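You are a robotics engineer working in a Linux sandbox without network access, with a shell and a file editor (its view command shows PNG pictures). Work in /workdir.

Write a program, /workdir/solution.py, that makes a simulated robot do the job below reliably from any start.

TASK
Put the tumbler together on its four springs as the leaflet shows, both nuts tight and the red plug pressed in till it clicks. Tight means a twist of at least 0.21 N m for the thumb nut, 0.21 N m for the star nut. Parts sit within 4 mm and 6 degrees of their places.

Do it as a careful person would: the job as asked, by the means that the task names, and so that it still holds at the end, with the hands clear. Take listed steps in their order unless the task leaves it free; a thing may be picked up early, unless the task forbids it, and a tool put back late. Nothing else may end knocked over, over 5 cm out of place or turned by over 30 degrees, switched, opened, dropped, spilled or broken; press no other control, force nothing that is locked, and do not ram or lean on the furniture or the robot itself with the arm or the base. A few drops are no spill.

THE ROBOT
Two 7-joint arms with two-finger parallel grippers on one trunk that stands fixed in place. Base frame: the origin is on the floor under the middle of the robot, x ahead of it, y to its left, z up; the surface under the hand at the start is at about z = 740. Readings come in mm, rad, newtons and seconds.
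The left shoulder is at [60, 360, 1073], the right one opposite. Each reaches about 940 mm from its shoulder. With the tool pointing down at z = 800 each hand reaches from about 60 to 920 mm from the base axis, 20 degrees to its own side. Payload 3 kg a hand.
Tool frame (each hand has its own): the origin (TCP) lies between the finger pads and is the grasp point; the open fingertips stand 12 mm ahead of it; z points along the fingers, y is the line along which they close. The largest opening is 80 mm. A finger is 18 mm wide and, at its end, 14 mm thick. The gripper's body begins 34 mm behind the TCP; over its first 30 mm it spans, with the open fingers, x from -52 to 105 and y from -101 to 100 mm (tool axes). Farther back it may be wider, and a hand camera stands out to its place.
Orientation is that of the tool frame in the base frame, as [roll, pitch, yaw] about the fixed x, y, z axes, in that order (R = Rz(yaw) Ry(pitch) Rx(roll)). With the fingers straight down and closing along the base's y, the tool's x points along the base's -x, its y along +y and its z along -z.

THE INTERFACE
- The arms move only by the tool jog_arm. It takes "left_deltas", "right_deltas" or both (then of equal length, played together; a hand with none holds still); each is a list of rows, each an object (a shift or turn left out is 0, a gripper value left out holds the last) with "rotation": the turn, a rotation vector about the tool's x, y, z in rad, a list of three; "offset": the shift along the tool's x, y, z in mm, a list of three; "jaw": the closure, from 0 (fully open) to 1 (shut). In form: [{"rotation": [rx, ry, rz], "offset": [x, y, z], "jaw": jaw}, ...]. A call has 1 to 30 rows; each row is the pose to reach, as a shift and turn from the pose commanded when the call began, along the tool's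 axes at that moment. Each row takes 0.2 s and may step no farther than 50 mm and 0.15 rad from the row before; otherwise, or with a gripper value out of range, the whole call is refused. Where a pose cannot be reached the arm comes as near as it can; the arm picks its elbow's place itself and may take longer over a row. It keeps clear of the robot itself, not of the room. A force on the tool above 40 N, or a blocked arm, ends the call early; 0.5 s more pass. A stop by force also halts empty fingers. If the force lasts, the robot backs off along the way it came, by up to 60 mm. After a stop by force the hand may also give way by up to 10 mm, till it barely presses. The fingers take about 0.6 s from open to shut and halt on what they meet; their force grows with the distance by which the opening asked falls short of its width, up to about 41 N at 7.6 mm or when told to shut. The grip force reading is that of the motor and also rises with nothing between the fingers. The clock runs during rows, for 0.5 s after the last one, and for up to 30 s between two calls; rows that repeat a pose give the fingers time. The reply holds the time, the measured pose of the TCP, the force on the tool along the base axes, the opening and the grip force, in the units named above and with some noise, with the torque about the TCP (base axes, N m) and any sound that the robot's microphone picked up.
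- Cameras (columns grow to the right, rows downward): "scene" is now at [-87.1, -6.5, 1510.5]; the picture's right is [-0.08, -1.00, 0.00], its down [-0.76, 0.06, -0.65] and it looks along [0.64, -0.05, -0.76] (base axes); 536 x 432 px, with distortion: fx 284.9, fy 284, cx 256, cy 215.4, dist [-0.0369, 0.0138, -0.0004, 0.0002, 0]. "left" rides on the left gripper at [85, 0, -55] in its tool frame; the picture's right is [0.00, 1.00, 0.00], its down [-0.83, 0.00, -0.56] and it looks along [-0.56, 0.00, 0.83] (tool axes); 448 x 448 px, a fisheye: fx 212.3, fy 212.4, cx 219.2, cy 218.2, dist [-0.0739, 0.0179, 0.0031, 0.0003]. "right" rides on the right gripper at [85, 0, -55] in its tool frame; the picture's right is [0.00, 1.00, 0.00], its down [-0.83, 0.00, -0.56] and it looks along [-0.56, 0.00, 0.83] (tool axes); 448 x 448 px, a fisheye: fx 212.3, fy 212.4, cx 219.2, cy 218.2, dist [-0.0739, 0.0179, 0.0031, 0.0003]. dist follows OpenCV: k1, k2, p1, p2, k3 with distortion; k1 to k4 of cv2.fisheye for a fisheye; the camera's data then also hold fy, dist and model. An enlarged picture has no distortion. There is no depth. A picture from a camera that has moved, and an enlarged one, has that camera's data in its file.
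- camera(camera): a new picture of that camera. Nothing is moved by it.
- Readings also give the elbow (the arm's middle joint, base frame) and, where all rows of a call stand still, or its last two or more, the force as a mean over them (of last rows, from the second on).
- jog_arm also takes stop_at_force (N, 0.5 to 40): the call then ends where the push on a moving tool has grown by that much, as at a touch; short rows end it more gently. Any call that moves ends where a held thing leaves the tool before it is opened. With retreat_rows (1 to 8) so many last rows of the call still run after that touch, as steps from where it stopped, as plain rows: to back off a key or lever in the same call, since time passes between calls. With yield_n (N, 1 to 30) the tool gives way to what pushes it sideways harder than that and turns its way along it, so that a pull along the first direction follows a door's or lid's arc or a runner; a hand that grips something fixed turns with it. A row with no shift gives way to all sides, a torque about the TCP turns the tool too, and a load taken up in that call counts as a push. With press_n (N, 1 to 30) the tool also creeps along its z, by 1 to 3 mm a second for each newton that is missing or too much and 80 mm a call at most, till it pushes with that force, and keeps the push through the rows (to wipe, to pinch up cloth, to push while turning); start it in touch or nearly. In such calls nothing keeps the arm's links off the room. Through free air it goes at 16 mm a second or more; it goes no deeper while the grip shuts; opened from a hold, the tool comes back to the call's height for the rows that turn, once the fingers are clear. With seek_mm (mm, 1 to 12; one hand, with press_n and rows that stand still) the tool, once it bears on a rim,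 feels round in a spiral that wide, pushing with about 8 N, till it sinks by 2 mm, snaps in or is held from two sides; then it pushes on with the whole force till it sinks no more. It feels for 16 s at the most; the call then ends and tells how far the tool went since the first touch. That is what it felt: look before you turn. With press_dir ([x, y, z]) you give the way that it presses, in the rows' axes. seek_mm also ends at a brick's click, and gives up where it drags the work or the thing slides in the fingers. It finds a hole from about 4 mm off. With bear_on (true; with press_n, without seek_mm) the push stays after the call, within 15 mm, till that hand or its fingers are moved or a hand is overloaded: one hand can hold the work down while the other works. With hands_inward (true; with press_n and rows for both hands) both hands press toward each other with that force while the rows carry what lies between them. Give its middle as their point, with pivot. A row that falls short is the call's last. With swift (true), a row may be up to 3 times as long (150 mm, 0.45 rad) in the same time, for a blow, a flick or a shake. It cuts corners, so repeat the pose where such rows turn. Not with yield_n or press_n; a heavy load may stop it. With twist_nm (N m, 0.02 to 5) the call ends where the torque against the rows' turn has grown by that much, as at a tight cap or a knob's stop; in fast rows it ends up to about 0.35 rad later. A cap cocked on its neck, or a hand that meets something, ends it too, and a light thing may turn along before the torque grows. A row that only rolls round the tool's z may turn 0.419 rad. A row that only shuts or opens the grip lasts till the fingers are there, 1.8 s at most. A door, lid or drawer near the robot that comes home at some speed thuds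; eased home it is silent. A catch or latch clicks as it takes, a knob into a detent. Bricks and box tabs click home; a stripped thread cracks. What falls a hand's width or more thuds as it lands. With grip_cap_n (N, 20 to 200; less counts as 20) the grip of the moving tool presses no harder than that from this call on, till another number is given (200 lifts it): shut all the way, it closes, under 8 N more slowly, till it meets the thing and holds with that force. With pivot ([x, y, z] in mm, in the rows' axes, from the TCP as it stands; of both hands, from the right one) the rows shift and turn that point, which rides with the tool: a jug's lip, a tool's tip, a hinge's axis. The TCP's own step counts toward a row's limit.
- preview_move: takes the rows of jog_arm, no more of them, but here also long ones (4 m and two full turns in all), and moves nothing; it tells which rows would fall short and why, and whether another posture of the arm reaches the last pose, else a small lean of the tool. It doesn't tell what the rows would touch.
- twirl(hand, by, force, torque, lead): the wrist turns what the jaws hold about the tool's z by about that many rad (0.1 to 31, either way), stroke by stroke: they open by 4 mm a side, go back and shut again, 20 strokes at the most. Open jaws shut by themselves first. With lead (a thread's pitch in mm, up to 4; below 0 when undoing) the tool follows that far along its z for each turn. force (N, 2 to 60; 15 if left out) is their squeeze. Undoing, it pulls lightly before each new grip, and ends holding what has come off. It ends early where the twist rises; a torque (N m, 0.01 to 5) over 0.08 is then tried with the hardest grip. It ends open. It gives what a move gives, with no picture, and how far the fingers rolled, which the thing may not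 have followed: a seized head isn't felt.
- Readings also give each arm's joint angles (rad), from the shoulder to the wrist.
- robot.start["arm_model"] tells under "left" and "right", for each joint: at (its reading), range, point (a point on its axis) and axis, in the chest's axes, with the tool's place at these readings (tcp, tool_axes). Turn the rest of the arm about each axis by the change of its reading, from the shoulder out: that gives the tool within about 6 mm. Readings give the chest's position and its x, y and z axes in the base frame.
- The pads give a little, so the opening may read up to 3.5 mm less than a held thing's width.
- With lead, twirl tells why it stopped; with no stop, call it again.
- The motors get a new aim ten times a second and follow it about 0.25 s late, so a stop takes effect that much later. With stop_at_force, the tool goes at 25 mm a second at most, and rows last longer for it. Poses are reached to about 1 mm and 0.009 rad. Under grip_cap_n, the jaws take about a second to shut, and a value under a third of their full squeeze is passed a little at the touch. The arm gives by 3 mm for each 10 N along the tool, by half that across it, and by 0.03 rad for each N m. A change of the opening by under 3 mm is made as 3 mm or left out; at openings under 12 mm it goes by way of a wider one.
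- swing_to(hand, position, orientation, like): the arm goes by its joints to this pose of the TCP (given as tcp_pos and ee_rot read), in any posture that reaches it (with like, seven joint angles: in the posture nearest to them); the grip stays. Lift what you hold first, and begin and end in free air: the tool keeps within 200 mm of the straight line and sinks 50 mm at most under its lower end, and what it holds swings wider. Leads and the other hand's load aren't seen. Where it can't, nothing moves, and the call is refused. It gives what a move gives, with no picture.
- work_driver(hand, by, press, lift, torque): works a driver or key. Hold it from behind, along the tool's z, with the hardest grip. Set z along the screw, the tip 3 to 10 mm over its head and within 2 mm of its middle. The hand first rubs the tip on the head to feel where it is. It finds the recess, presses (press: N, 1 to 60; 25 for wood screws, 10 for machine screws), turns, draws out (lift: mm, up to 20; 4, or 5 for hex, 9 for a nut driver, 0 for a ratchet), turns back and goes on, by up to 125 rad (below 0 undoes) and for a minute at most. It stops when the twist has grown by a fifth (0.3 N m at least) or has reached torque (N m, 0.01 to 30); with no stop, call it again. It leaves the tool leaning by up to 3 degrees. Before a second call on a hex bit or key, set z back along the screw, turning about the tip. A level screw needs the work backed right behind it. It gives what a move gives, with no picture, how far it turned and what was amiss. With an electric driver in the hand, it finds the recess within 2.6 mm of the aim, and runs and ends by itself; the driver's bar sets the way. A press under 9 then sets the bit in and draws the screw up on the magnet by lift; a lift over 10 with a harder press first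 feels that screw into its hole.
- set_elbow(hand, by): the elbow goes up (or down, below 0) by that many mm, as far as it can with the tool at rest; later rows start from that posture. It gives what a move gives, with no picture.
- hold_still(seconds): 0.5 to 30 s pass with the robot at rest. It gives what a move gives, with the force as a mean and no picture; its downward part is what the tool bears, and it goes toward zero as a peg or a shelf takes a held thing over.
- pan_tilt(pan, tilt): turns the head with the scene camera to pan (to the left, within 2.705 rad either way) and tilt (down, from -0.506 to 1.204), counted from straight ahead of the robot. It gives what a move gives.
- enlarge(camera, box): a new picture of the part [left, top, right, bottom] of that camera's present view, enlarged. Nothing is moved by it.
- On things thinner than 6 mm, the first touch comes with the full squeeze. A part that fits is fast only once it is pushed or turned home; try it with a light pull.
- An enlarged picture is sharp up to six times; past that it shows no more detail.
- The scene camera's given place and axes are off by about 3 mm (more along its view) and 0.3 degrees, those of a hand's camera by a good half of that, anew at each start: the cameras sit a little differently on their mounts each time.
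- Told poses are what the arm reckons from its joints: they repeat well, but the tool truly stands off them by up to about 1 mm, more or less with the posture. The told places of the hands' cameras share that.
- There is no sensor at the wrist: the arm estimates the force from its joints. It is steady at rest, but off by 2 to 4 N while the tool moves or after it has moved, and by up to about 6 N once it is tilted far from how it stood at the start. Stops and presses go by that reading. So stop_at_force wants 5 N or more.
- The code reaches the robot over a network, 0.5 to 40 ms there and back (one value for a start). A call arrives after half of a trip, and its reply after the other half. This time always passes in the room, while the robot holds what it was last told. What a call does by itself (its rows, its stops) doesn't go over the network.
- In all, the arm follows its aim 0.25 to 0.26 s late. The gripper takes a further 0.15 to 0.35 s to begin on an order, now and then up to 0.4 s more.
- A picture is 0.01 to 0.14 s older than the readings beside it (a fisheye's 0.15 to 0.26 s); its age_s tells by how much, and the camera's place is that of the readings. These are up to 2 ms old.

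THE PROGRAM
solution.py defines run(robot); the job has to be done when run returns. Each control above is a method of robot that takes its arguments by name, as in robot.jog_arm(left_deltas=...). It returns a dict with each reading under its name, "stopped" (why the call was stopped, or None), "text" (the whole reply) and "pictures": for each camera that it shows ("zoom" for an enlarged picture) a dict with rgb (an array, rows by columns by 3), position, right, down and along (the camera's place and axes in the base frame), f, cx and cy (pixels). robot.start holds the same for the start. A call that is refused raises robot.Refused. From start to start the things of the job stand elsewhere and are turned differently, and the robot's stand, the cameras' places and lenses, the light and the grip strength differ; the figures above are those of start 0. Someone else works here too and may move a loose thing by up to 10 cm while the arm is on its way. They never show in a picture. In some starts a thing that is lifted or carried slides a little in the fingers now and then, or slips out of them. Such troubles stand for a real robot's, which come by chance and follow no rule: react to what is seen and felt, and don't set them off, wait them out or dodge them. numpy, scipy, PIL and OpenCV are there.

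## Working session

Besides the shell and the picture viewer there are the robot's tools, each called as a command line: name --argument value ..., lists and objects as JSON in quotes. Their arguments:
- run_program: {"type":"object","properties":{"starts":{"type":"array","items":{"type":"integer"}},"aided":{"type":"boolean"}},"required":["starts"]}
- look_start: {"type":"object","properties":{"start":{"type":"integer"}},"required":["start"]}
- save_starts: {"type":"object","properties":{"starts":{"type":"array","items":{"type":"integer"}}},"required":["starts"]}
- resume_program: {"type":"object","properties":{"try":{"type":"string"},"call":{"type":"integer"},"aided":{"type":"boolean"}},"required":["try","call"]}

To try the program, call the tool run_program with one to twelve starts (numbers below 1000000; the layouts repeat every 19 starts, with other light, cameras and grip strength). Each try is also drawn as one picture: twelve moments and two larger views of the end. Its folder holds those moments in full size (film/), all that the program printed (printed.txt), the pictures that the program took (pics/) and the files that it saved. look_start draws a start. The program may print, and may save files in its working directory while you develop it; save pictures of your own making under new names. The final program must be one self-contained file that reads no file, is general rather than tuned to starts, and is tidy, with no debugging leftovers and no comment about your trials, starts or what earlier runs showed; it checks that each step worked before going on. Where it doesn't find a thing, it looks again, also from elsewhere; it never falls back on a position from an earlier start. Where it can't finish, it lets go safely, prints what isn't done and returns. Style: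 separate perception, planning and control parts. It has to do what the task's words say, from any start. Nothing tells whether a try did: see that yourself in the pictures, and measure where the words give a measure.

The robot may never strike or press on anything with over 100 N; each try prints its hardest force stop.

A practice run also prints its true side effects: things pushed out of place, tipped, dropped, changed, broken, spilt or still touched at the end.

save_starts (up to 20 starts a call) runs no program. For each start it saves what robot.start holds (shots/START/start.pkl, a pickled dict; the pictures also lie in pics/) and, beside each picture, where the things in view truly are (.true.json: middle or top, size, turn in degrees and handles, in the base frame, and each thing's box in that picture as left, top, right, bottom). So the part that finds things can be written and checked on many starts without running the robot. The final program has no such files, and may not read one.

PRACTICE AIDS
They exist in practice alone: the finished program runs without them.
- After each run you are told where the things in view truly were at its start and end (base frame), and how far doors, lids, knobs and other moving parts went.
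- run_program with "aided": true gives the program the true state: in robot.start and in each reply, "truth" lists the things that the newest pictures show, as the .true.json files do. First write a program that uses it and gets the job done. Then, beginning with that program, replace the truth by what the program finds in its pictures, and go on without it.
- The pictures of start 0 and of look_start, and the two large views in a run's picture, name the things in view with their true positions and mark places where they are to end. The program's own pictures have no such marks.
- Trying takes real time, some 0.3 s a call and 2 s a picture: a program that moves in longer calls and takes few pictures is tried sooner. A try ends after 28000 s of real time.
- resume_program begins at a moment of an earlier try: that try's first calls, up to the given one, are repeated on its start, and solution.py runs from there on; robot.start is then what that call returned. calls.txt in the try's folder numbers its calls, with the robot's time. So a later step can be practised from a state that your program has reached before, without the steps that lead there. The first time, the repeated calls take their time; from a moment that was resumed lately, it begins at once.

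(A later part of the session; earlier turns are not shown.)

```bash
cd /workdir; wc -l src/*.py; cat src/e_job.py
```

```text
  257 src/a_head.py
  355 src/b_perception.py
  386 src/c_planning.py
  195 src/d_control.py
  519 src/e_job.py
 1712 total
# ---------------------------------------------------------------------------------------------
# The job
# ---------------------------------------------------------------------------------------------

NOMINAL_TABLE = 740.0
PLAIN = 0.33             # the least score of a part that is really there
FAIR = 0.24              # the least score of a look that only has to confirm a place
FAINT = 0.2              # the least score of a fallen part, which may lean in any way
WORK_AREA = 520.0        # round the base; farther out stand racks with posts too thin to show in the map
EASY = 6.5               # the highest cost of a grasp that leaves room to spare
SURVEY_SHIFTS = ((0, 0), (0, 0), (0, 0), (-50, 90), (0, 0), (-50, -90), (0, 0), (-30, 0))    # one for each attempt
SEARCH = [np.zeros(2)] + [1.7 * heading(k * np.pi / 3) for k in (0, 3, 1, 4, 2, 5)]
NUT_TURNS = 6.0
WRENCH_HEIGHT = {THUMB_NUT: 21.7, STAR_NUT: 22.0}    # of the TCP above the nut's seat, clear of the rod's tip
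WRENCH_STROKE, NUDGE = 1.25, 0.025
WRENCH_PRESS = 2.5       # how far the hand is aimed below the nut that it holds
TIGHT = 0.25             # N m


class Job:
    def __init__(self, robot):
        self.arms = {side: Arm(robot, side) for side in SIDES}
        self.world = World(NOMINAL_TABLE)
        self.survey_views = None

    def run(self):
        self.retry("find the base", self.measure_base, look_first=True)
        for step in STEPS:
            self.retry(f"fit the {step.part.name}", self.fit_next)
            if step.part in (LID, STAR_NUT):
                self.retry("bring the filler hole to its place", self.true_up)

    def retry(self, aim, action, look_first=False):
        for attempt, shift in enumerate(SURVEY_SHIFTS):
            try:
                if attempt or look_first:
                    self.empty_hands()
                    self.survey(shift)
                return action()
            except Mishap as mishap:
                print(f"While trying to {aim}: {mishap}.")
                self.world.hints.upset |= {mishap.upset} & STANCES.keys()
        raise Failure(f"could not {aim}")

    # Sharing the room between the arms

    def park(self, arm):
        spot = pose_at(560, 560 * SIDES[arm.side], self.world.table + 360)
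        if apart(arm.aim, spot) > 1:
            arm.travel(self.world.relief(), spot + pose_at(yaw=np.clip(arm.aim[5], -1.2, 1.2)))

    def other(self, arm):
        return next(other for other in self.arms.values() if other is not arm)

    def send(self, arm, goal):
        self.park(self.other(arm))
        arm.travel(self.world.relief(), goal)

    def nearest_arm(self, pose):
        return self.arms[min(SIDES, key=lambda side: stretch(side, pose_at(*pose[:3])))]

    def fitters(self):
        """The sides whose arms reach the top of the tumbler."""
        return [side for side in SIDES if stretch(side, pose_at(*self.world.base[:2], self.world.table + 270)) < 700]

    def empty_hands(self):
        for arm in self.arms.values():
            if arm.load is not None:
                self.put_aside(arm)

    # Looking

    def survey(self, shift=(0, 0)):
        """Maps the table from four places and finds the parts that are still loose."""
        world, views = self.world, []
        for arm in self.arms.values():
            arm.move(at_height(arm.aim, max(arm.aim[2], world.table + 330)))
            arm.open(WIDEST_OPENING)
        for side, arm in self.arms.items():
            for x, yaw in ((480, 0), (730, -SIDES[side] * np.pi)):
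                self.send(arm, pose_at(x + shift[0], 190 * SIDES[side] - 40 + shift[1], world.table + 330, yaw=yaw))
                views.append(arm.look_round())
            arm.table_tint = table_tint(views[-2], world.table)
        tints = [table_tint(view, world.table) for view in views]
        self.survey_views = views, tints
        heights = carve(views, tints, world.table)
        cover = world.cover()
        wanted = [(cover.part, world.table + cover.pose[2])] + [(step.part, world.table) for step in STEPS[world.done:]]
        tumbler, *loose = identify(views, tints, heights, wanted, world.hints)
        if world.base is None:
            if tumbler is None:
                raise Mishap("the base is not to be seen")
            world.base = tumbler.pose
        elif tumbler is not None and apart(tumbler.pose, world.base) > 15:
            world.base[:2] = tumbler.pose[:2]
        world.loose = [thing for thing in loose if thing is not None]
        for thing in [Thing(BASE, world.base), *world.loose]:
            erase(heights, thing)
        world.clutter = heights
        self.refine_base()

    def refine_base(self):
        """Corrects the base's pose by a close look at the widest part on top."""
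        world = self.world
        cover = world.on_base(world.cover())
        view = self.look_down_on(self.nearest_arm(cover.pose), raised(cover.pose, cover.part.bulk[0][1] + 12), 90)
        pose, score = locate([view], cover.part, cover.pose, 18)
        if score < PLAIN and not world.done:
            world.base = None
            raise Mishap("the base is not where it was seen")
        if score >= PLAIN and apart(pose, world.base) > (1 if cover.part is BASE else 4):
            world.base[:2] = pose[:2]
            world.base[5] = pose[5] if cover.part is BASE else world.base[5]

    def look_down_on(self, arm, centre, radius):
        """A view from straight above, in which a round part shows without bias."""
        self.send(arm, plan_view(self.world.relief(), arm.side, arm.aim, centre, max(115, 1.9 * radius), arm.hull,
                                 arm.mount, laden=arm.load is not None))
        return arm.look_at(centre, radius)

    def measure_base(self):
        """Finds the table's height by touch, calibrates both cameras on the pegs and reads the label."""
        world = self.world
        arm, top = self.nearest_arm(world.base), world.table + BASE.height
        arm.squeeze(20)
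        self.send(arm, pose_at(*world.base[:2], top + 45, yaw=arm.aim[5]))
        touch = arm.lower(top, step=1.5) - 12
        arm.go(at_height(arm.aim, top + 45))
        if abs(touch - top) > 10:
            raise Mishap("the base is not under the hand")
        world.table = world.base[2] = touch - BASE.height
        world.base = self.calibrate(arm)
        self.calibrate(self.other(arm))
        world.hints.barred = distances_from(world.base) > WORK_AREA
        self.survey()
        world.base[5] = filler_side(*self.survey_views, world.base)
        world.hints.fixtures = world.clutter > 0
        world.hints.barred |= world.hints.fixtures & (distances_from(world.base) > WORK_AREA - 90)

    def calibrate(self, arm):
        """Finds where the arm's camera truly sits. Gives the base's pose as it sees it."""
        world, views = self.world, []
        arm.open(WIDEST_OPENING)
        wrist_angles = np.linspace(WRIST_RANGE[0] + 0.45, WRIST_RANGE[1] - 0.45, 4)
        for height, angles in ((205, wrist_angles[::-1]), (115, wrist_angles)):
            for angle in angles:
                pose = pose_at(*world.base[:2], world.table + height, yaw=yaw_with(arm.side, world.base, angle))
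                pose[:2] -= max(0, stretch(arm.side, pose) - 690) * heading(bearing(arm.side, pose))
                self.send(arm, pose)
                views.append(arm.look_at(raised(world.base, PEG_TOP), 62))
        solved = calibrate(views, world.base)
        if solved is None:
            world.base = None
            raise Mishap(f"the {arm.side} camera does not see the pegs")
        arm.mount, base = solved
        return base

    # Picking up and putting aside

    def best_grasp(self, sides, thing, upright=False, stage=0, without=()):
        relief = self.world.relief((thing, *without), stage)
        return plan_grasp(relief, thing, UPRIGHT if upright else ways_for(thing.part),
                          {side: self.arms[side].aim[5] for side in sides},
                          self.world.base if thing.part is LID and upright else None)

    def clear_the_way(self):
        """Moves those loose parts that the next step would put out of the hands' reach."""
        for thing in list(self.world.loose):
            def cost(stage):
                return self.best_grasp(SIDES, thing, stage=stage).cost

            turn, done = TURN_OF[thing.part.kind], self.world.done
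            if done < turn and cost(turn) > EASY and min(cost(turn), cost(done + 1)) > cost(done) + 1:
                self.inspect(thing)
                self.shift(thing)

    def shift(self, thing):
        """Takes a part in whatever way there is room for, rights it if it can, and puts it on a free spot."""
        arm = self.arms[self.best_grasp(SIDES, thing).side or self.make_room(thing)]
        self.pick(arm, thing)
        if thing.part.aslant:
            arm.load = stood_up(arm.load, arm.taken_at)
        elif thing.part.tilt and np.abs(arm.taken_at[3:5]).max() < 0.2:
            arm = self.hand_over(arm)
        return self.put_aside(arm)

    def make_room(self, thing):
        """Moves the loose parts that keep the hands from this one. Gives the side that can then take it."""
        near = sorted(self.world.loose, key=lambda other: apart(other.pose, thing.pose) - other.part.radius)
        near = [other for other in near if other is not thing][:4]
        for group in (*itertools.combinations(near, 1), *itertools.combinations(near, 2)):
            if self.best_grasp(SIDES, thing, without=group).side and all(self.best_grasp(SIDES, other).side
                                                                         for other in group):
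                for other in group:
                    self.inspect(other)
                    self.shift(other)
                break
        side = self.best_grasp(SIDES, thing).side
        if side is None:
            raise Mishap(f"no hand can get at the {thing.part.name}")
        return side

    def hand_over(self, giver):
        """Turns a part over: the other hand takes it from the opposite side, its jaws across the giver's."""
        world, taker, sign, part = self.world, self.other(giver), SIDES[giver.side], giver.load.part.kind
        take = pose_at(520, 0, world.table + 360, pitch=np.radians(-75), yaw=sign * np.pi / 2)
        load = Thing(part, pose_at(z=-part.grip_z))
        crossed = pose_at(*place(take, [0, 0, giver.load.part.height - part.grip_z]), roll=-sign * np.radians(105))
        give = compose(crossed, invert(pose_at(*giver.load.pose[:5])))
        taker.open(opening_for(part))
        self.send(giver, give)
        taker.travel(world.relief(), compose(take, pose_at(z=HOVER)))
        taker.go(compose(take, pose_at(z=25)))
        try:
            if not taker.move(take, 4, stop_at_force=10):
                taker.squeeze(part.squeeze)
            if not taker.holds(part):
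                taker.open(opening_for(part))
                raise Mishap(f"the other hand cannot take the {part.name} over", part)
            giver.open(opening_for(part))
            taker.load, taker.taken_at = load, None
        finally:
            for arm, pose in ((giver, give), (taker, take)):
                arm.go(compose(pose, pose_at(z=HOVER)))
        return taker

    def fetch(self, part):
        """Takes the part upright with an arm that can fit it, and gives that arm."""
        things = [thing for thing in self.world.loose if thing.part.kind is part]
        if not things:
            raise Mishap(f"the {part.name} is not to be seen", part)
        thing = min(things, key=lambda thing: self.best_grasp(SIDES, thing).cost)
        for _ in range(5):
            self.inspect(thing)
            grasp = self.best_grasp(self.fitters(), thing, upright=True)
            if thing.part is part and grasp.cost < EASY:
                self.pick(self.arms[grasp.side], thing, upright=True)
                return self.arms[grasp.side]
            thing = self.shift(thing)
        raise Mishap(f"the {part.name} cannot be taken upright", part)

    def inspect(self, thing, arm=None):
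        """Measures a loose part's pose, unless that hand has just done so. An upset part is seen from the sides too."""
        world, part = self.world, thing.part.kind
        arm = arm or self.arms[self.best_grasp(SIDES, thing).side or self.nearest_arm(thing.pose).side]
        if arm.inspected == (thing, arm.aim.tobytes()):
            return
        upset = part in world.hints.upset
        centre, radius = raised(thing.pose, thing.part.bulk[0][1]), part.radius + (30 if upset else 20)
        views, model, pose = [self.look_down_on(arm, centre, radius)], part, thing.pose
        if upset:
            for side_view in plan_side_views(world.relief(), arm.side, arm.aim, centre, arm.hull):
                self.send(arm, side_view)
                views.append(arm.look_at(centre, radius))
            model, pose, score = judge_stance(views, part, pose)
        if not model.tilt:
            model, (pose, score) = part, locate(views[:1], part, pose, 12)
        least = FAINT if model.tilt and not world.hints.fixtures[cells_of(pose)] else PLAIN
        if score < least or tint_error(views[0], model, pose, arm.table_tint) > 2:
            world.hints.doubted.append(thing)
            raise Mishap(f"the {part.name} is not where it was seen", part)
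        pose[5] = nearest_angle(pose[5], 0.0)
        thing.part, thing.pose, arm.inspected = model, pose, (thing, arm.aim.tobytes())

    def pick(self, arm, thing, upright=False):
        self.inspect(thing, arm)
        part, grasp = thing.part, self.best_grasp([arm.side], thing, upright)
        if grasp.side is None or upright and part.tilt:
            raise Mishap(f"the {arm.side} hand cannot get at the {part.name}")
        arm.open(grasp.opening)
        self.send(arm, raised(grasp.pose, HOVER))
        view = arm.look_at(raised(thing.pose, part.bulk[0][1]), part.radius + 18)
        again, score = fit([view], part.edges, thing.pose, pose_at(10, 10), coarse=0.8 + part.radius / 80)
        if score < (0.75 * FAINT if part.tilt else FAIR) or apart(again, thing.pose) > 5 + 2 * part.aslant:
            self.world.hints.doubted.append(thing)
            raise Mishap(f"the {part.name} has been moved", part.kind)
        if arm.lower(grasp.pose[2] + 14, step=5, force=8) < grasp.pose[2] + 17 and arm.settle(raised(grasp.pose, 4)):
            arm.lower(grasp.pose[2], force=8)
        part, blocked = grasp.thing.part, arm.pose[2] > grasp.pose[2] + 2.5
        if not blocked:
            arm.squeeze(part.squeeze)
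        if blocked or not arm.holds(part):
            arm.open(grasp.opening)
            arm.go(raised(grasp.pose, HOVER))
            raise Mishap(f"the fingers missed the {part.name}", part.kind)
        self.world.loose.remove(thing)
        arm.load, arm.taken_at = Thing(part, compose(invert(arm.pose), grasp.thing.pose)), arm.aim
        arm.load.pose[1] = part.grip_aside * np.sign(arm.load.pose[1]) + part.grip_z * -np.sin(arm.pose[3])
        arm.go(raised(arm.aim, 25))

    def put_aside(self, arm):
        """Puts the load on a free spot or, if there is none, back where it was."""
        load = arm.load
        goal = plan_parking(self.world, arm.side, arm.aim, load, self.fitters())
        goal = arm.taken_at if goal is None else goal
        if goal is None:
            raise Failure(f"there is no free spot for the {load.part.name}")
        self.send(arm, raised(goal, 25))
        arm.lower(goal[2] - 1)
        thing = Thing(load.part, pose_at(*place(arm.pose, load.pose[:3])[:2], self.world.table,
                                         yaw=arm.pose[5] + load.pose[5]))
        self.let_go(arm)
        self.world.loose.append(thing)
        return thing

    def let_go(self, arm):
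        arm.open(max(arm.gap + 12, 24))
        arm.go(raised(arm.aim, HOVER))

    # Fitting

    def fit_next(self):
        world = self.world
        part = STEPS[world.done].part
        ways_to_fit = {SPRING: self.fit_spring, PLATE: self.fit_plate, THUMB_NUT: self.fit_nut,
                       STAR_NUT: self.fit_nut, PLUG: self.fit_plug}
        self.clear_the_way()
        arm = self.fetch(part)
        seat = ways_to_fit.get(part, self.fit_on_rod)(arm, world.on_base(STEPS[world.done]).pose)
        if not self.sits(arm, Thing(part, seat)):
            raise (Failure if part in WRENCH_HEIGHT else Mishap)(f"the {part.name} does not sit in its place")
        world.done += 1

    def sits(self, arm, thing):
        """Checks by a slanting view, in which a wrong height shows too, that the part is in its place.

        Where that fails, it looks once more from another side.
        """
        part = thing.part
        centre = raised(thing.pose, part.bulk[0][1])
        for again in (False, True):
            if again:
                relief = self.world.relief(stage=self.world.done + 1)
                side_views = plan_side_views(relief, arm.side, arm.aim, centre, arm.hull)
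                arm.travel(relief, max(side_views, key=lambda pose: abs(pose[5] - arm.aim[5])))
            pose, score = locate([arm.look_at(centre, part.radius + 15)], part, thing.pose, 6)
            if score >= FAIR and apart(pose, thing.pose) <= 4:
                return True
        return False

    def aim_at(self, arm, edges, pose, z, name):
        """The true pose of a peg, rod or hole whose rim is z above the given pose."""
        view = self.look_down_on(arm, raised(pose, z), 20)
        pose, score = fit([view], edges, pose, pose_at(6, 6), coarse=0.5)
        if score < FAIR:
            raise Mishap(f"the {name} is not where it was")
        return pose

    def insert(self, arm, seat, meets, ends, play, across=None):
        """Lowers the load over its seat, from where its foot meets the rim to where it ends.

        A load that has slid in the fingers touches early, by less than play.
        """
        hand = plan_mounting(arm.side, arm.aim, arm.load, seat, across)
        above_foot = hand[2] - seat[2]
        for shift in SEARCH:
            self.send(arm, at_height(hand + pose_at(*shift), meets + above_foot + 30))
            free = arm.settle(at_height(hand + pose_at(*shift), meets + above_foot + 7))
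            if free and arm.lower(ends + above_foot - 1) < ends + above_foot + play:
                return
            arm.go(at_height(arm.aim, meets + above_foot + 30))
        raise Mishap(f"the {arm.load.part.name} does not go on")

    def fit_spring(self, arm, seat):
        peg = self.aim_at(arm, PEG.edges, at_height(seat, self.world.table), PEG_TOP, "peg")
        seat = at_height(peg, seat[2])
        self.insert(arm, seat, peg[2] + PEG_TOP, seat[2], play=6.5)
        self.let_go(arm)
        return seat

    def fit_plate(self, arm, seat):
        world = self.world
        self.find_plate_pegs(arm)
        view = self.look_down_on(arm, world.base + pose_at(*-40 * heading(arm.aim[5]), BASE.height), 110)
        base, score = fit([view], BASE.edges[:1], world.base, pose_at(6, 6))
        if score < FAIR or apart(base, world.base) > 4.5:
            raise Mishap("the base is not where it was")
        self.insert(arm, seat, world.table + BASE.height + SPRING.height, seat[2], play=6)
        self.let_go(arm)
        return seat

    def find_plate_pegs(self, arm):
        """The pegs are under the plate, so the other hand looks at it from below."""
        world, watcher, sign = self.world, self.other(arm), SIDES[arm.side]
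        shown = pose_at(540, 60 * sign, world.table + 340, yaw=-sign * np.pi / 2)
        self.send(arm, shown)
        watcher.open(WIDEST_OPENING)
        spot = pose_at(540, -74 * sign, world.table + 190, pitch=np.radians(-50), yaw=sign * np.pi / 2)
        relief = world.relief()
        watcher.travel(relief, raised(spot, relief.lift_needed(watcher.side, spot[None], watcher.hull)[0]))
        turns = []
        for turn in (0.0, 0.35, 0.7):
            arm.go(shown + pose_at(yaw=sign * turn))
            plate = compose(arm.pose, arm.load.pose)
            view = watcher.look_at(plate, 70)
            plate = fit([view], PLATE_UNDERSIDE[:1], plate, pose_at(4, 4, 4))[0]
            plate = fit([view], PLATE_UNDERSIDE[1:], plate, pose_at(yaw=np.pi / 4))[0]
            turns.append(nearest_angle(plate[5] - arm.pose[5], turns[0] if turns else 0.0, np.pi / 2))
        arm.go(shown)
        watcher.go(watcher.aim - pose_at(y=60 * sign))
        self.park(watcher)
        if np.median(np.abs(turns - np.median(turns))) > 0.025:
            raise Mishap("the plate's pegs cannot be made out")
        arm.load.pose[5] = np.median(turns)

    def over_rod(self, arm, seat):
        """Finds the rod. Gives the seat right under its tip, and the tip's height."""
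        plate = self.world.on_base(STEPS[TURN_OF[PLATE]]).pose
        edges = ROD_EDGES + BOSS_EDGES if self.world.cover().part is PLATE else ROD_EDGES
        plate = self.aim_at(arm, edges, plate, ROD_TOP, "rod")
        return at_height(plate, seat[2]), plate[2] + ROD_TOP

    def fit_on_rod(self, arm, seat):
        """Lowers the part as far as the palm clears the rod; it slides the rest of the way."""
        seat, tip = self.over_rod(arm, seat)
        self.insert(arm, seat, tip, max(seat[2], tip - 31.5 + arm.load.pose[2]), play=6)
        self.let_go(arm)
        return seat

    def fit_nut(self, arm, seat):
        seat, tip = self.over_rod(arm, seat)
        nut = arm.load.part
        self.insert(arm, seat, tip, seat[2] + 4, play=min(10, tip - seat[2] - 5.3))
        arm.open(nut.grip_width + 10)
        arm.go(at_height(arm.aim, seat[2] + WRENCH_HEIGHT[nut]))
        turned = 0.0
        while turned < 2 * np.pi * (NUT_TURNS + 4):
            rolled, resisted = arm.twirl(np.clip(2 * np.pi * (NUT_TURNS + 0.3) - turned, 4, 20), TIGHT)
            turned += max(rolled, 1.0)
            if (resisted or turned > 2 * np.pi * NUT_TURNS) and self.tighten(arm, nut, seat):
                arm.go(raised(arm.aim, HOVER))
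                return seat
        arm.go(raised(arm.aim, HOVER))
        raise Failure(f"the {nut.name} does not get tight")

    def tighten(self, arm, nut, seat):
        """Presses the nut down and turns it on in small steps with the hardest grip. Tells whether it got tight.

        The twist's reading is too rough for this. But it takes 0.3 N m or more to pry the jaws apart, or to
        lean the springs over so that they lift the hand; turning on from there would throw the plate off.
        """
        arm.open(nut.grip_width + 14)
        arm.go(pose_at(*seat[:2], seat[2] + WRENCH_HEIGHT[nut], yaw=arm.aim[5] if wrist_allows(
            arm.side, arm.aim - pose_at(yaw=WRENCH_STROKE)) else arm.aim[5] + WRENCH_STROKE + 0.1))
        arm.squeeze(200)
        arm.follow([raised(arm.aim, -WRENCH_PRESS)] * 2)
        felt, tight = [], False
        while not tight and len(felt) * NUDGE < WRENCH_STROKE:
            arm.follow([arm.aim - pose_at(yaw=NUDGE)] * 2)
            felt.append((arm.pose[2], arm.gap))
            lift, spread = np.mean(felt[-2:], 0) - np.min(felt, 0)
            tight = lift > 1.3 or spread > 0.75
        arm.follow([arm.aim + pose_at(z=WRENCH_PRESS, yaw=3 * NUDGE)] * 2)
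        arm.open(nut.grip_width + 14)
        return tight

    def true_up(self):
        """Measures the lid, and sets it right by the uppermost part: the plate has some play on its springs."""
        world = self.world
        arm = min(self.arms.values(), key=lambda arm: apart(arm.aim, world.base))
        lid, top, yaw = world.on_base(STEPS[TURN_OF[LID]]).pose, world.on_base(STEPS[world.done - 1]), arm.aim[5]
        for may_correct in (True, True, True, False):
            seen, score = locate([self.look_down_on(arm, raised(lid, 10), 85)], LID, lid, 6)
            if score < FAIR:
                raise Mishap("the lid is not where it was")
            turn = nearest_angle(lid[5] - seen[5], 0.0)
            hole_error = apart(place(seen, [*FILLER, 0]), place(lid, [*FILLER, 0]))
            if not may_correct or abs(turn) < 0.035 and hole_error < 1.8:
                break
            grip = pose_at(*seen[:2], top.pose[2] + top.part.grip_z + 2, yaw=yaw)
            arm.open(opening_for(top.part))
            self.send(arm, raised(grip, 40))
            if arm.settle(raised(grip, 10)) and arm.lower(grip[2]) < grip[2] + 2.5:
                arm.squeeze(20)
                correction = pose_at(*(lid - seen)[:2], yaw=np.clip(turn, -0.3, 0.3))
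                arm.move(arm.aim + correction, step=1)
                yaw += correction[5]
            self.let_go(arm)
        if abs(turn) > np.radians(6):
            raise Failure("the lid cannot be turned to its place")

    def fit_plug(self, arm, seat):
        lid = self.world.on_base(STEPS[TURN_OF[LID]]).pose
        hole = self.aim_at(arm, FILLER_EDGES, at_height(seat, lid[2]), 9.5, "filler hole")
        seat = at_height(hole, seat[2])
        self.insert(arm, seat, seat[2] + 6, seat[2] + 1, play=4.2, across=lid[5])
        touch, idle = arm.aim, arm.read("force")[2]
        clicked = "snap" in str(arm.readings.get("heard"))
        while not clicked and arm.read("force")[2] - idle < 32 and touch[2] - arm.aim[2] < 16:
            stopped = arm.follow([raised(arm.aim, -1.2)] * 2)
            clicked = any(sound in str(arm.readings.get("heard")) for sound in ("snap", "click"))
            if stopped:
                break
        arm.move(at_height(touch, arm.pose[2]), step=4)
        if not clicked:
            arm.go(raised(touch, 40))
            raise Mishap("the plug does not click")
        self.let_go(arm)
        return seat

    def finish(self):
        """Puts down what the hands still hold and takes them clear."""
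        self.empty_hands()
        for arm in self.arms.values():
            self.park(arm)


def run(robot):
    job = Job(robot)
    try:
        job.run()
    except (Failure, robot.Refused) as trouble:
        print(f"Stopped: {trouble}. Not fitted: {', '.join(step.part.name for step in STEPS[job.world.done:])}.")
    else:
        print("The tumbler is put together.")
    try:
        job.finish()
    except (Failure, Mishap, robot.Refused) as trouble:
        print(f"The hands could not be cleared: {trouble}.")
```

```bash
cd /workdir; cat src/a_head.py; grep -n "SLIP\|MISHAP" runs/038_start101/log.txt; ls runs/038_start101
```

```text
"""Puts the vibratory tumbler together, in the order that its leaflet shows.

The file has five parts: the parts list, perception, planning, control and the job itself.
Lengths are in mm, angles in rad. A pose is [x, y, z, roll, pitch, yaw]. A part's frame has its
origin in the middle of its foot. A hand's frame has its origin at the TCP, z toward the wrist,
y along the jaws' travel and x away from the camera: with no roll or pitch the fingers point down.
"""
import itertools
from dataclasses import dataclass, field, replace

import cv2
import numpy as np
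from scipy import ndimage, optimize
from scipy.spatial.transform import Rotation


class Mishap(Exception):
    """A step went wrong in a way that a fresh look may mend. The upset part may have fallen over."""

    def __init__(self, message, upset=None):
        super().__init__(message)
        self.upset = upset


class Failure(Exception):
    """The job cannot be finished."""


def pose_at(x=0.0, y=0.0, z=0.0, roll=0.0, pitch=0.0, yaw=0.0):
    return np.array([x, y, z, roll, pitch, yaw], float)


def axes_of(pose):
    return Rotation.from_euler("xyz", pose[..., 3:]).as_matrix()


def place(pose, points):
    """Points of the pose's own frame, in the frame that the pose is given in."""
    return np.asarray(points, float) @ axes_of(pose).T + pose[:3]


def compose(outer, inner):
    angles = Rotation.from_matrix(axes_of(outer) @ axes_of(inner)).as_euler("xyz")
    angles[2] = nearest_angle(angles[2], outer[5] + inner[5])
    return np.r_[place(outer, inner[:3]), angles]


def invert(pose):
    axes = axes_of(pose).T
    return np.r_[-axes @ pose[:3], Rotation.from_matrix(axes).as_euler("xyz")]


def raised(pose, by):
    return pose + pose_at(z=by)


def at_height(pose, z):
    return raised(pose, z - pose[2])


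def heading(angle):
    return np.array([np.cos(angle), np.sin(angle)])


def unit(vectors):
    return vectors / np.linalg.norm(vectors, axis=-1, keepdims=True)


def square_to(direction, vectors):
    return vectors - direction * np.sum(vectors * direction, -1, keepdims=True)


def apart(a, b):
    """The level distance between two places."""
    return float(np.hypot(a[0] - b[0], a[1] - b[1]))


def nearest_angle(angle, to, period=2 * np.pi):
    return angle + period * np.round((to - angle) / period)


# ---------------------------------------------------------------------------------------------
# The parts list
# ---------------------------------------------------------------------------------------------
# An edge takes the camera's place in the part's frame and gives points and their tangents.

def ring(radius, z, at=(0, 0), count=40, lobes=0.0):
    """A level circle that is seen all round; lobes is the depth of a six-fold ripple."""
    angles = np.linspace(0, 2 * np.pi, count, endpoint=False)

    def curve(a):
        r = radius + lobes * np.cos(6 * a)
        return np.c_[at[0] + r * np.cos(a), at[1] + r * np.sin(a), np.full(count, z)]

    traced = curve(angles), curve(angles + 0.01) - curve(angles - 0.01)
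    return lambda eye: traced


def arc(radius, z, count=20):
    """The side of a low circle that faces the camera; it is hidden from straight above."""
    def trace(eye):
        shown = count if np.hypot(*eye[:2]) > radius + 15 else 0
        a = np.arctan2(eye[1], eye[0]) + np.linspace(-1.2, 1.2, shown)
        return np.c_[radius * np.cos(a), radius * np.sin(a), np.full(shown, z)], np.c_[-np.sin(a), np.cos(a), 0 * a]
    return trace


def flanks(low, high, at=(0, 0), count=8):
    """The two outlines of a round wall between the circles low and high, each (radius, z)."""
    def trace(eye):
        shown = count if apart(eye, at) > high[0] + 15 else 0
        toward = np.arctan2(eye[1] - at[1], eye[0] - at[0])
        ends = np.array([[[*(at + radius * heading(toward + side)), z] for radius, z in (low, high)]
                         for side in (np.pi / 2, -np.pi / 2)])
        return (np.linspace(ends[:, 0], ends[:, 1], shown).reshape(-1, 3),
                np.tile(ends[:, 1] - ends[:, 0], (shown, 1)))
    return trace


def solid(profile, frame, lobes):
    """The rims and flanks of a turned part that stands in this frame, as far as it does not hide them itself."""
    (radii, heights), axes = np.transpose(profile), axes_of(frame)
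    edges = [ring(radius, z, count=8 + int(2.5 * radius), lobes=lobes * (radius == radii.max()))
             for radius, z in profile]
    edges += [flanks(low, high, count=int((high[1] - low[1]) / 1.5))
              for low, high in zip(profile, profile[1:]) if high[1] - low[1] > 3]

    def trace(eye):
        eye = (eye - frame[:3]) @ axes
        points, tangents = (np.vstack(arrays) for arrays in zip(*(edge(eye) for edge in edges)))
        x, y, z = (points + np.reshape([1, 2, 4, 7, 11, 16, 22], (-1, 1, 1)) * unit(eye - points)).T
        shown = (np.hypot(x, y) >= np.interp(z, heights, radii, 0, 0) - 0.3 - lobes).all(1)
        return points[shown] @ axes.T + frame[:3], tangents[shown] @ axes.T
    return trace


@dataclass(frozen=True, eq=False)
class Part:
    name: str
    bulk: tuple            # (radius, top) of the cylinders that enclose it, the widest first
    edges: tuple           # what a camera sees of it from above
    face: tuple            # (radius, z) of a circle on which its colour shows
    tint: tuple            # log red/green, green/blue and brightness there, less the table's
    grip_z: float = 0.0    # the TCP above its foot
    grip_width: float = 0.0
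    grip_aside: float = 0.0
    endwise: bool = False  # whether the jaws take it by its ends
    squeeze: float = 200.0
    dome: float = 0.0      # how far its top bulges above its wall
    period: float = 0.0    # the turn after which it looks the same; 0 if it is round
    profile: tuple = ()    # (radius, z) along its outside, from the foot up
    tilts: tuple = ()      # at which it can come to rest after a fall, in degrees
    upright: "Thing" = None    # of a fallen part: the part itself, with its pose in this one's frame

    @property
    def kind(self):
        return self if self.upright is None else self.upright.part

    @property
    def tilt(self):
        return 0.0 if self.upright is None else self.upright.pose[4]

    @property
    def aslant(self):
        return 0 < self.tilt < np.pi

    @property
    def radius(self):
        return self.bulk[0][0]

    @property
    def wall(self):
        """The top of the wall that the fingers take."""
        return self.height - self.dome

    @property
    def height(self):
        return self.bulk[-1][1]


PEGS = [42 * heading(np.pi / 4 + k * np.pi / 2) for k in range(4)]
PEG_TOP = 73.0
FILLER = (40.0, 0.0)
ROD_TOP = 112.0

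BASE = Part("base", ((70, 60),),
            (ring(67.5, 58.5, count=60), *(ring(3.5, PEG_TOP, at, 16) for at in PEGS)),
            face=(58, 60), tint=(0.03, 0.8, 0.3), period=np.pi / 2)
SPRING = Part("spring", ((9.5, 30.5),),
              (ring(9.3, 30), ring(6.9, 30), flanks((9.4, 2), (9.4, 29)), arc(9.4, 1)),
              face=(8.3, 22), tint=(-0.16, -0.31, -0.05), grip_z=29, grip_width=19, squeeze=20,
              profile=tuple((9, z) for z in np.linspace(0, 29.5, 18)), tilts=(90,))
PLATE = Part("plate", ((58, 14), (8, 45), (4, ROD_TOP)),
             (ring(58.1, 14.2, count=80), flanks((3, 75), (3, 110))),
             face=(40, 14), tint=(-0.2, -0.35, 0.3), grip_z=100, grip_width=6)
BOWL = Part("bowl", ((68.5, 60),),
            (ring(68.2, 59.8, count=60), ring(64.6, 59.8, count=60), ring(16.2, 34.8), ring(8.7, 34.8)),
            face=(40, 20), tint=(-0.55, -0.92, -0.7), grip_z=63, grip_width=4.5, grip_aside=66.4)
CLAMP_WASHER = Part("clamp washer", ((16, 9),), (ring(4.6, 8.5), ring(16.1, 6)),
                    face=(10, 8), tint=(-0.19, -0.34, 0.3), grip_z=13.7, grip_width=30, squeeze=20, dome=3,
                    profile=((4.6, 0), (16.1, 0), (16.1, 6), (4.6, 8.6)), tilts=(90, 180))
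THUMB_NUT = Part("thumb nut", ((15, 14),), (ring(4.4, 13.8), ring(14.6, 13.4), arc(15, 4)),
                 face=(9, 14), tint=(0.05, 0.66, -0.03), grip_z=18, grip_width=30, squeeze=20,
                 profile=((4.4, 0), (9, 0), (9, 5), (15, 5), (15, 13.7), (4.4, 13.7)), tilts=(90, 180))
LID = Part("lid", ((71, 10), (13, 23.5)),
           (ring(71, 9.5, count=60), ring(12.8, 22.5), ring(3.4, 23.4, count=20), ring(8.7, 9.5, FILLER)),
           face=(58, 9), tint=(-0.2, -0.36, 0.45), grip_z=22.5, grip_width=25.5, period=2 * np.pi)
RUBBER_WASHER = Part("rubber washer", ((12, 8),), (ring(3.6, 8.3), ring(12, 7.7), arc(12, 0.5)),
                     face=(8, 8), tint=(0.55, -0.06, -0.57), grip_z=13.7, grip_width=22, squeeze=20,
                     profile=((3.6, 0), (12, 0), (12, 8), (3.6, 8)), tilts=(90,))
STAR_NUT = Part("star nut", ((16, 19),), (ring(15, 18.5, count=72, lobes=1.0),),
                face=(9, 19), tint=(-0.18, -0.33, -0.82), grip_z=20, grip_width=31, squeeze=20, period=np.pi / 3,
                profile=((3.7, 0), (9, 0), (9, 6), (15.6, 7.3), (15.6, 17.5)), tilts=(48, 90, 180))
PLUG = Part("plug", ((12.5, 18),), (ring(12.2, 17.7), flanks((12.5, 7), (12.5, 17)), arc(12.5, 6)),
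            face=(6, 18), tint=(0.92, -0.24, -0.72), grip_z=20, grip_width=24,
            profile=((7.3, 0), (8.5, 6), (12.5, 6), (12.5, 16.5), (11, 18)), tilts=(49, 90, 180))

PEG = Part("peg", ((6.5, PEG_TOP),), (ring(3.5, PEG_TOP, count=24),), face=(0, PEG_TOP), tint=(0, 0, 0))
ROD_EDGES = (ring(2.2, ROD_TOP, count=24), ring(3, ROD_TOP - 1, count=24))
BOSS_EDGES = (ring(8, 45, count=32),)     # round the rod's foot
FILLER_EDGES = (ring(8.7, 9.5),)
PLATE_UNDERSIDE = (ring(58.1, 9, count=60),
                   *(edge for at in PEGS for edge in (flanks((6, 9), (6, 5), at, 4), flanks((6, 5), (3.3, 0), at, 5),
                                                      ring(3.3, 0, at, 8))))
LABEL_Z, LABEL_TURN = 25.0, -np.pi / 2   # the label's middle on the base's wall, seen from the filler's side


@dataclass(eq=False)
class Thing:
    """A part and where it is."""
    part: Part
    pose: np.ndarray


# The leaflet's steps: each part with its seat in the base's frame.
STEPS = (*(Thing(SPRING, pose_at(*at, 60)) for at in PEGS), Thing(PLATE, pose_at(z=80.5)), Thing(BOWL, pose_at(z=95)),
         Thing(CLAMP_WASHER, pose_at(z=130)), Thing(THUMB_NUT, pose_at(z=139)), Thing(LID, pose_at(z=149.8)),
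         Thing(RUBBER_WASHER, pose_at(z=172.5)), Thing(STAR_NUT, pose_at(z=181)), Thing(PLUG, pose_at(*FILLER, 153)))
TURN_OF = {step.part: k for k, step in enumerate(STEPS)}     # the last step that takes such a part


def stance(part, tilt):
    """The part as it rests when tipped by tilt toward +x, with the middle of its widest wall above the origin."""
    radii, heights = np.transpose(part.profile)
    middle, level = heights[radii == radii.max()].mean(), tilt in (0, np.pi)
    frame = pose_at(-middle * np.sin(tilt), 0, np.max(radii * np.sin(tilt) - heights * np.cos(tilt)), pitch=tilt)
    top, waist = frame[2] + np.max(radii * np.sin(tilt) + heights * np.cos(tilt)), frame[2] + middle * np.cos(tilt)
    return replace(part, bulk=((np.hypot(radii, (heights - middle) * np.sin(tilt)).max(), top),),
                   edges=(solid(part.profile, frame, 1.2 * (level and part is STAR_NUT)),),
                   face=(part.face[0] if level else 3.5, waist + 5), grip_z=waist + 2, dome=top - waist,
                   period=part.period if level else 2 * np.pi if 180 in part.tilts else np.pi,
                   upright=Thing(part, frame))


STANCES = {part: [stance(part, np.radians(tilt)) for tilt in (0, *part.tilts)] for part in TURN_OF if part.tilts}


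392:#324 MISHAP pick the bowl slipped out of the fingers
393:#324 MISHAP fit_next the bowl slipped out of the fingers
396:#325 SLIP survey<retry<run [408.6, 317.7, 830.1]
575:#502 SLIP send<look_down_on<aim_at [571.6, -122.6, 919.4]
576:#502 MISHAP fit_next the lid slipped out of the fingers
657:#586 SLIP settle<insert<fit_on_rod [575.5, 52.4, 972.4]
658:#586 MISHAP insert the lid slipped out of the fingers
659:#586 MISHAP fit_next the lid slipped out of the fingers
687:#618 MISHAP fit_next the lid is not to be seen
710:#645 MISHAP fit_next the lid is not to be seen
733:#672 MISHAP fit_next the lid is not to be seen
756:#699 MISHAP fit_next the lid is not to be seen
779:#726 MISHAP fit_next the lid is not to be seen
802:#753 MISHAP fit_next the lid is not to be seen
calls.txt
dbg.pkl
film
film.png
fits0.jpg
fits1.jpg
fits2.jpg
log.txt
pics
printed.txt
solution.py
```

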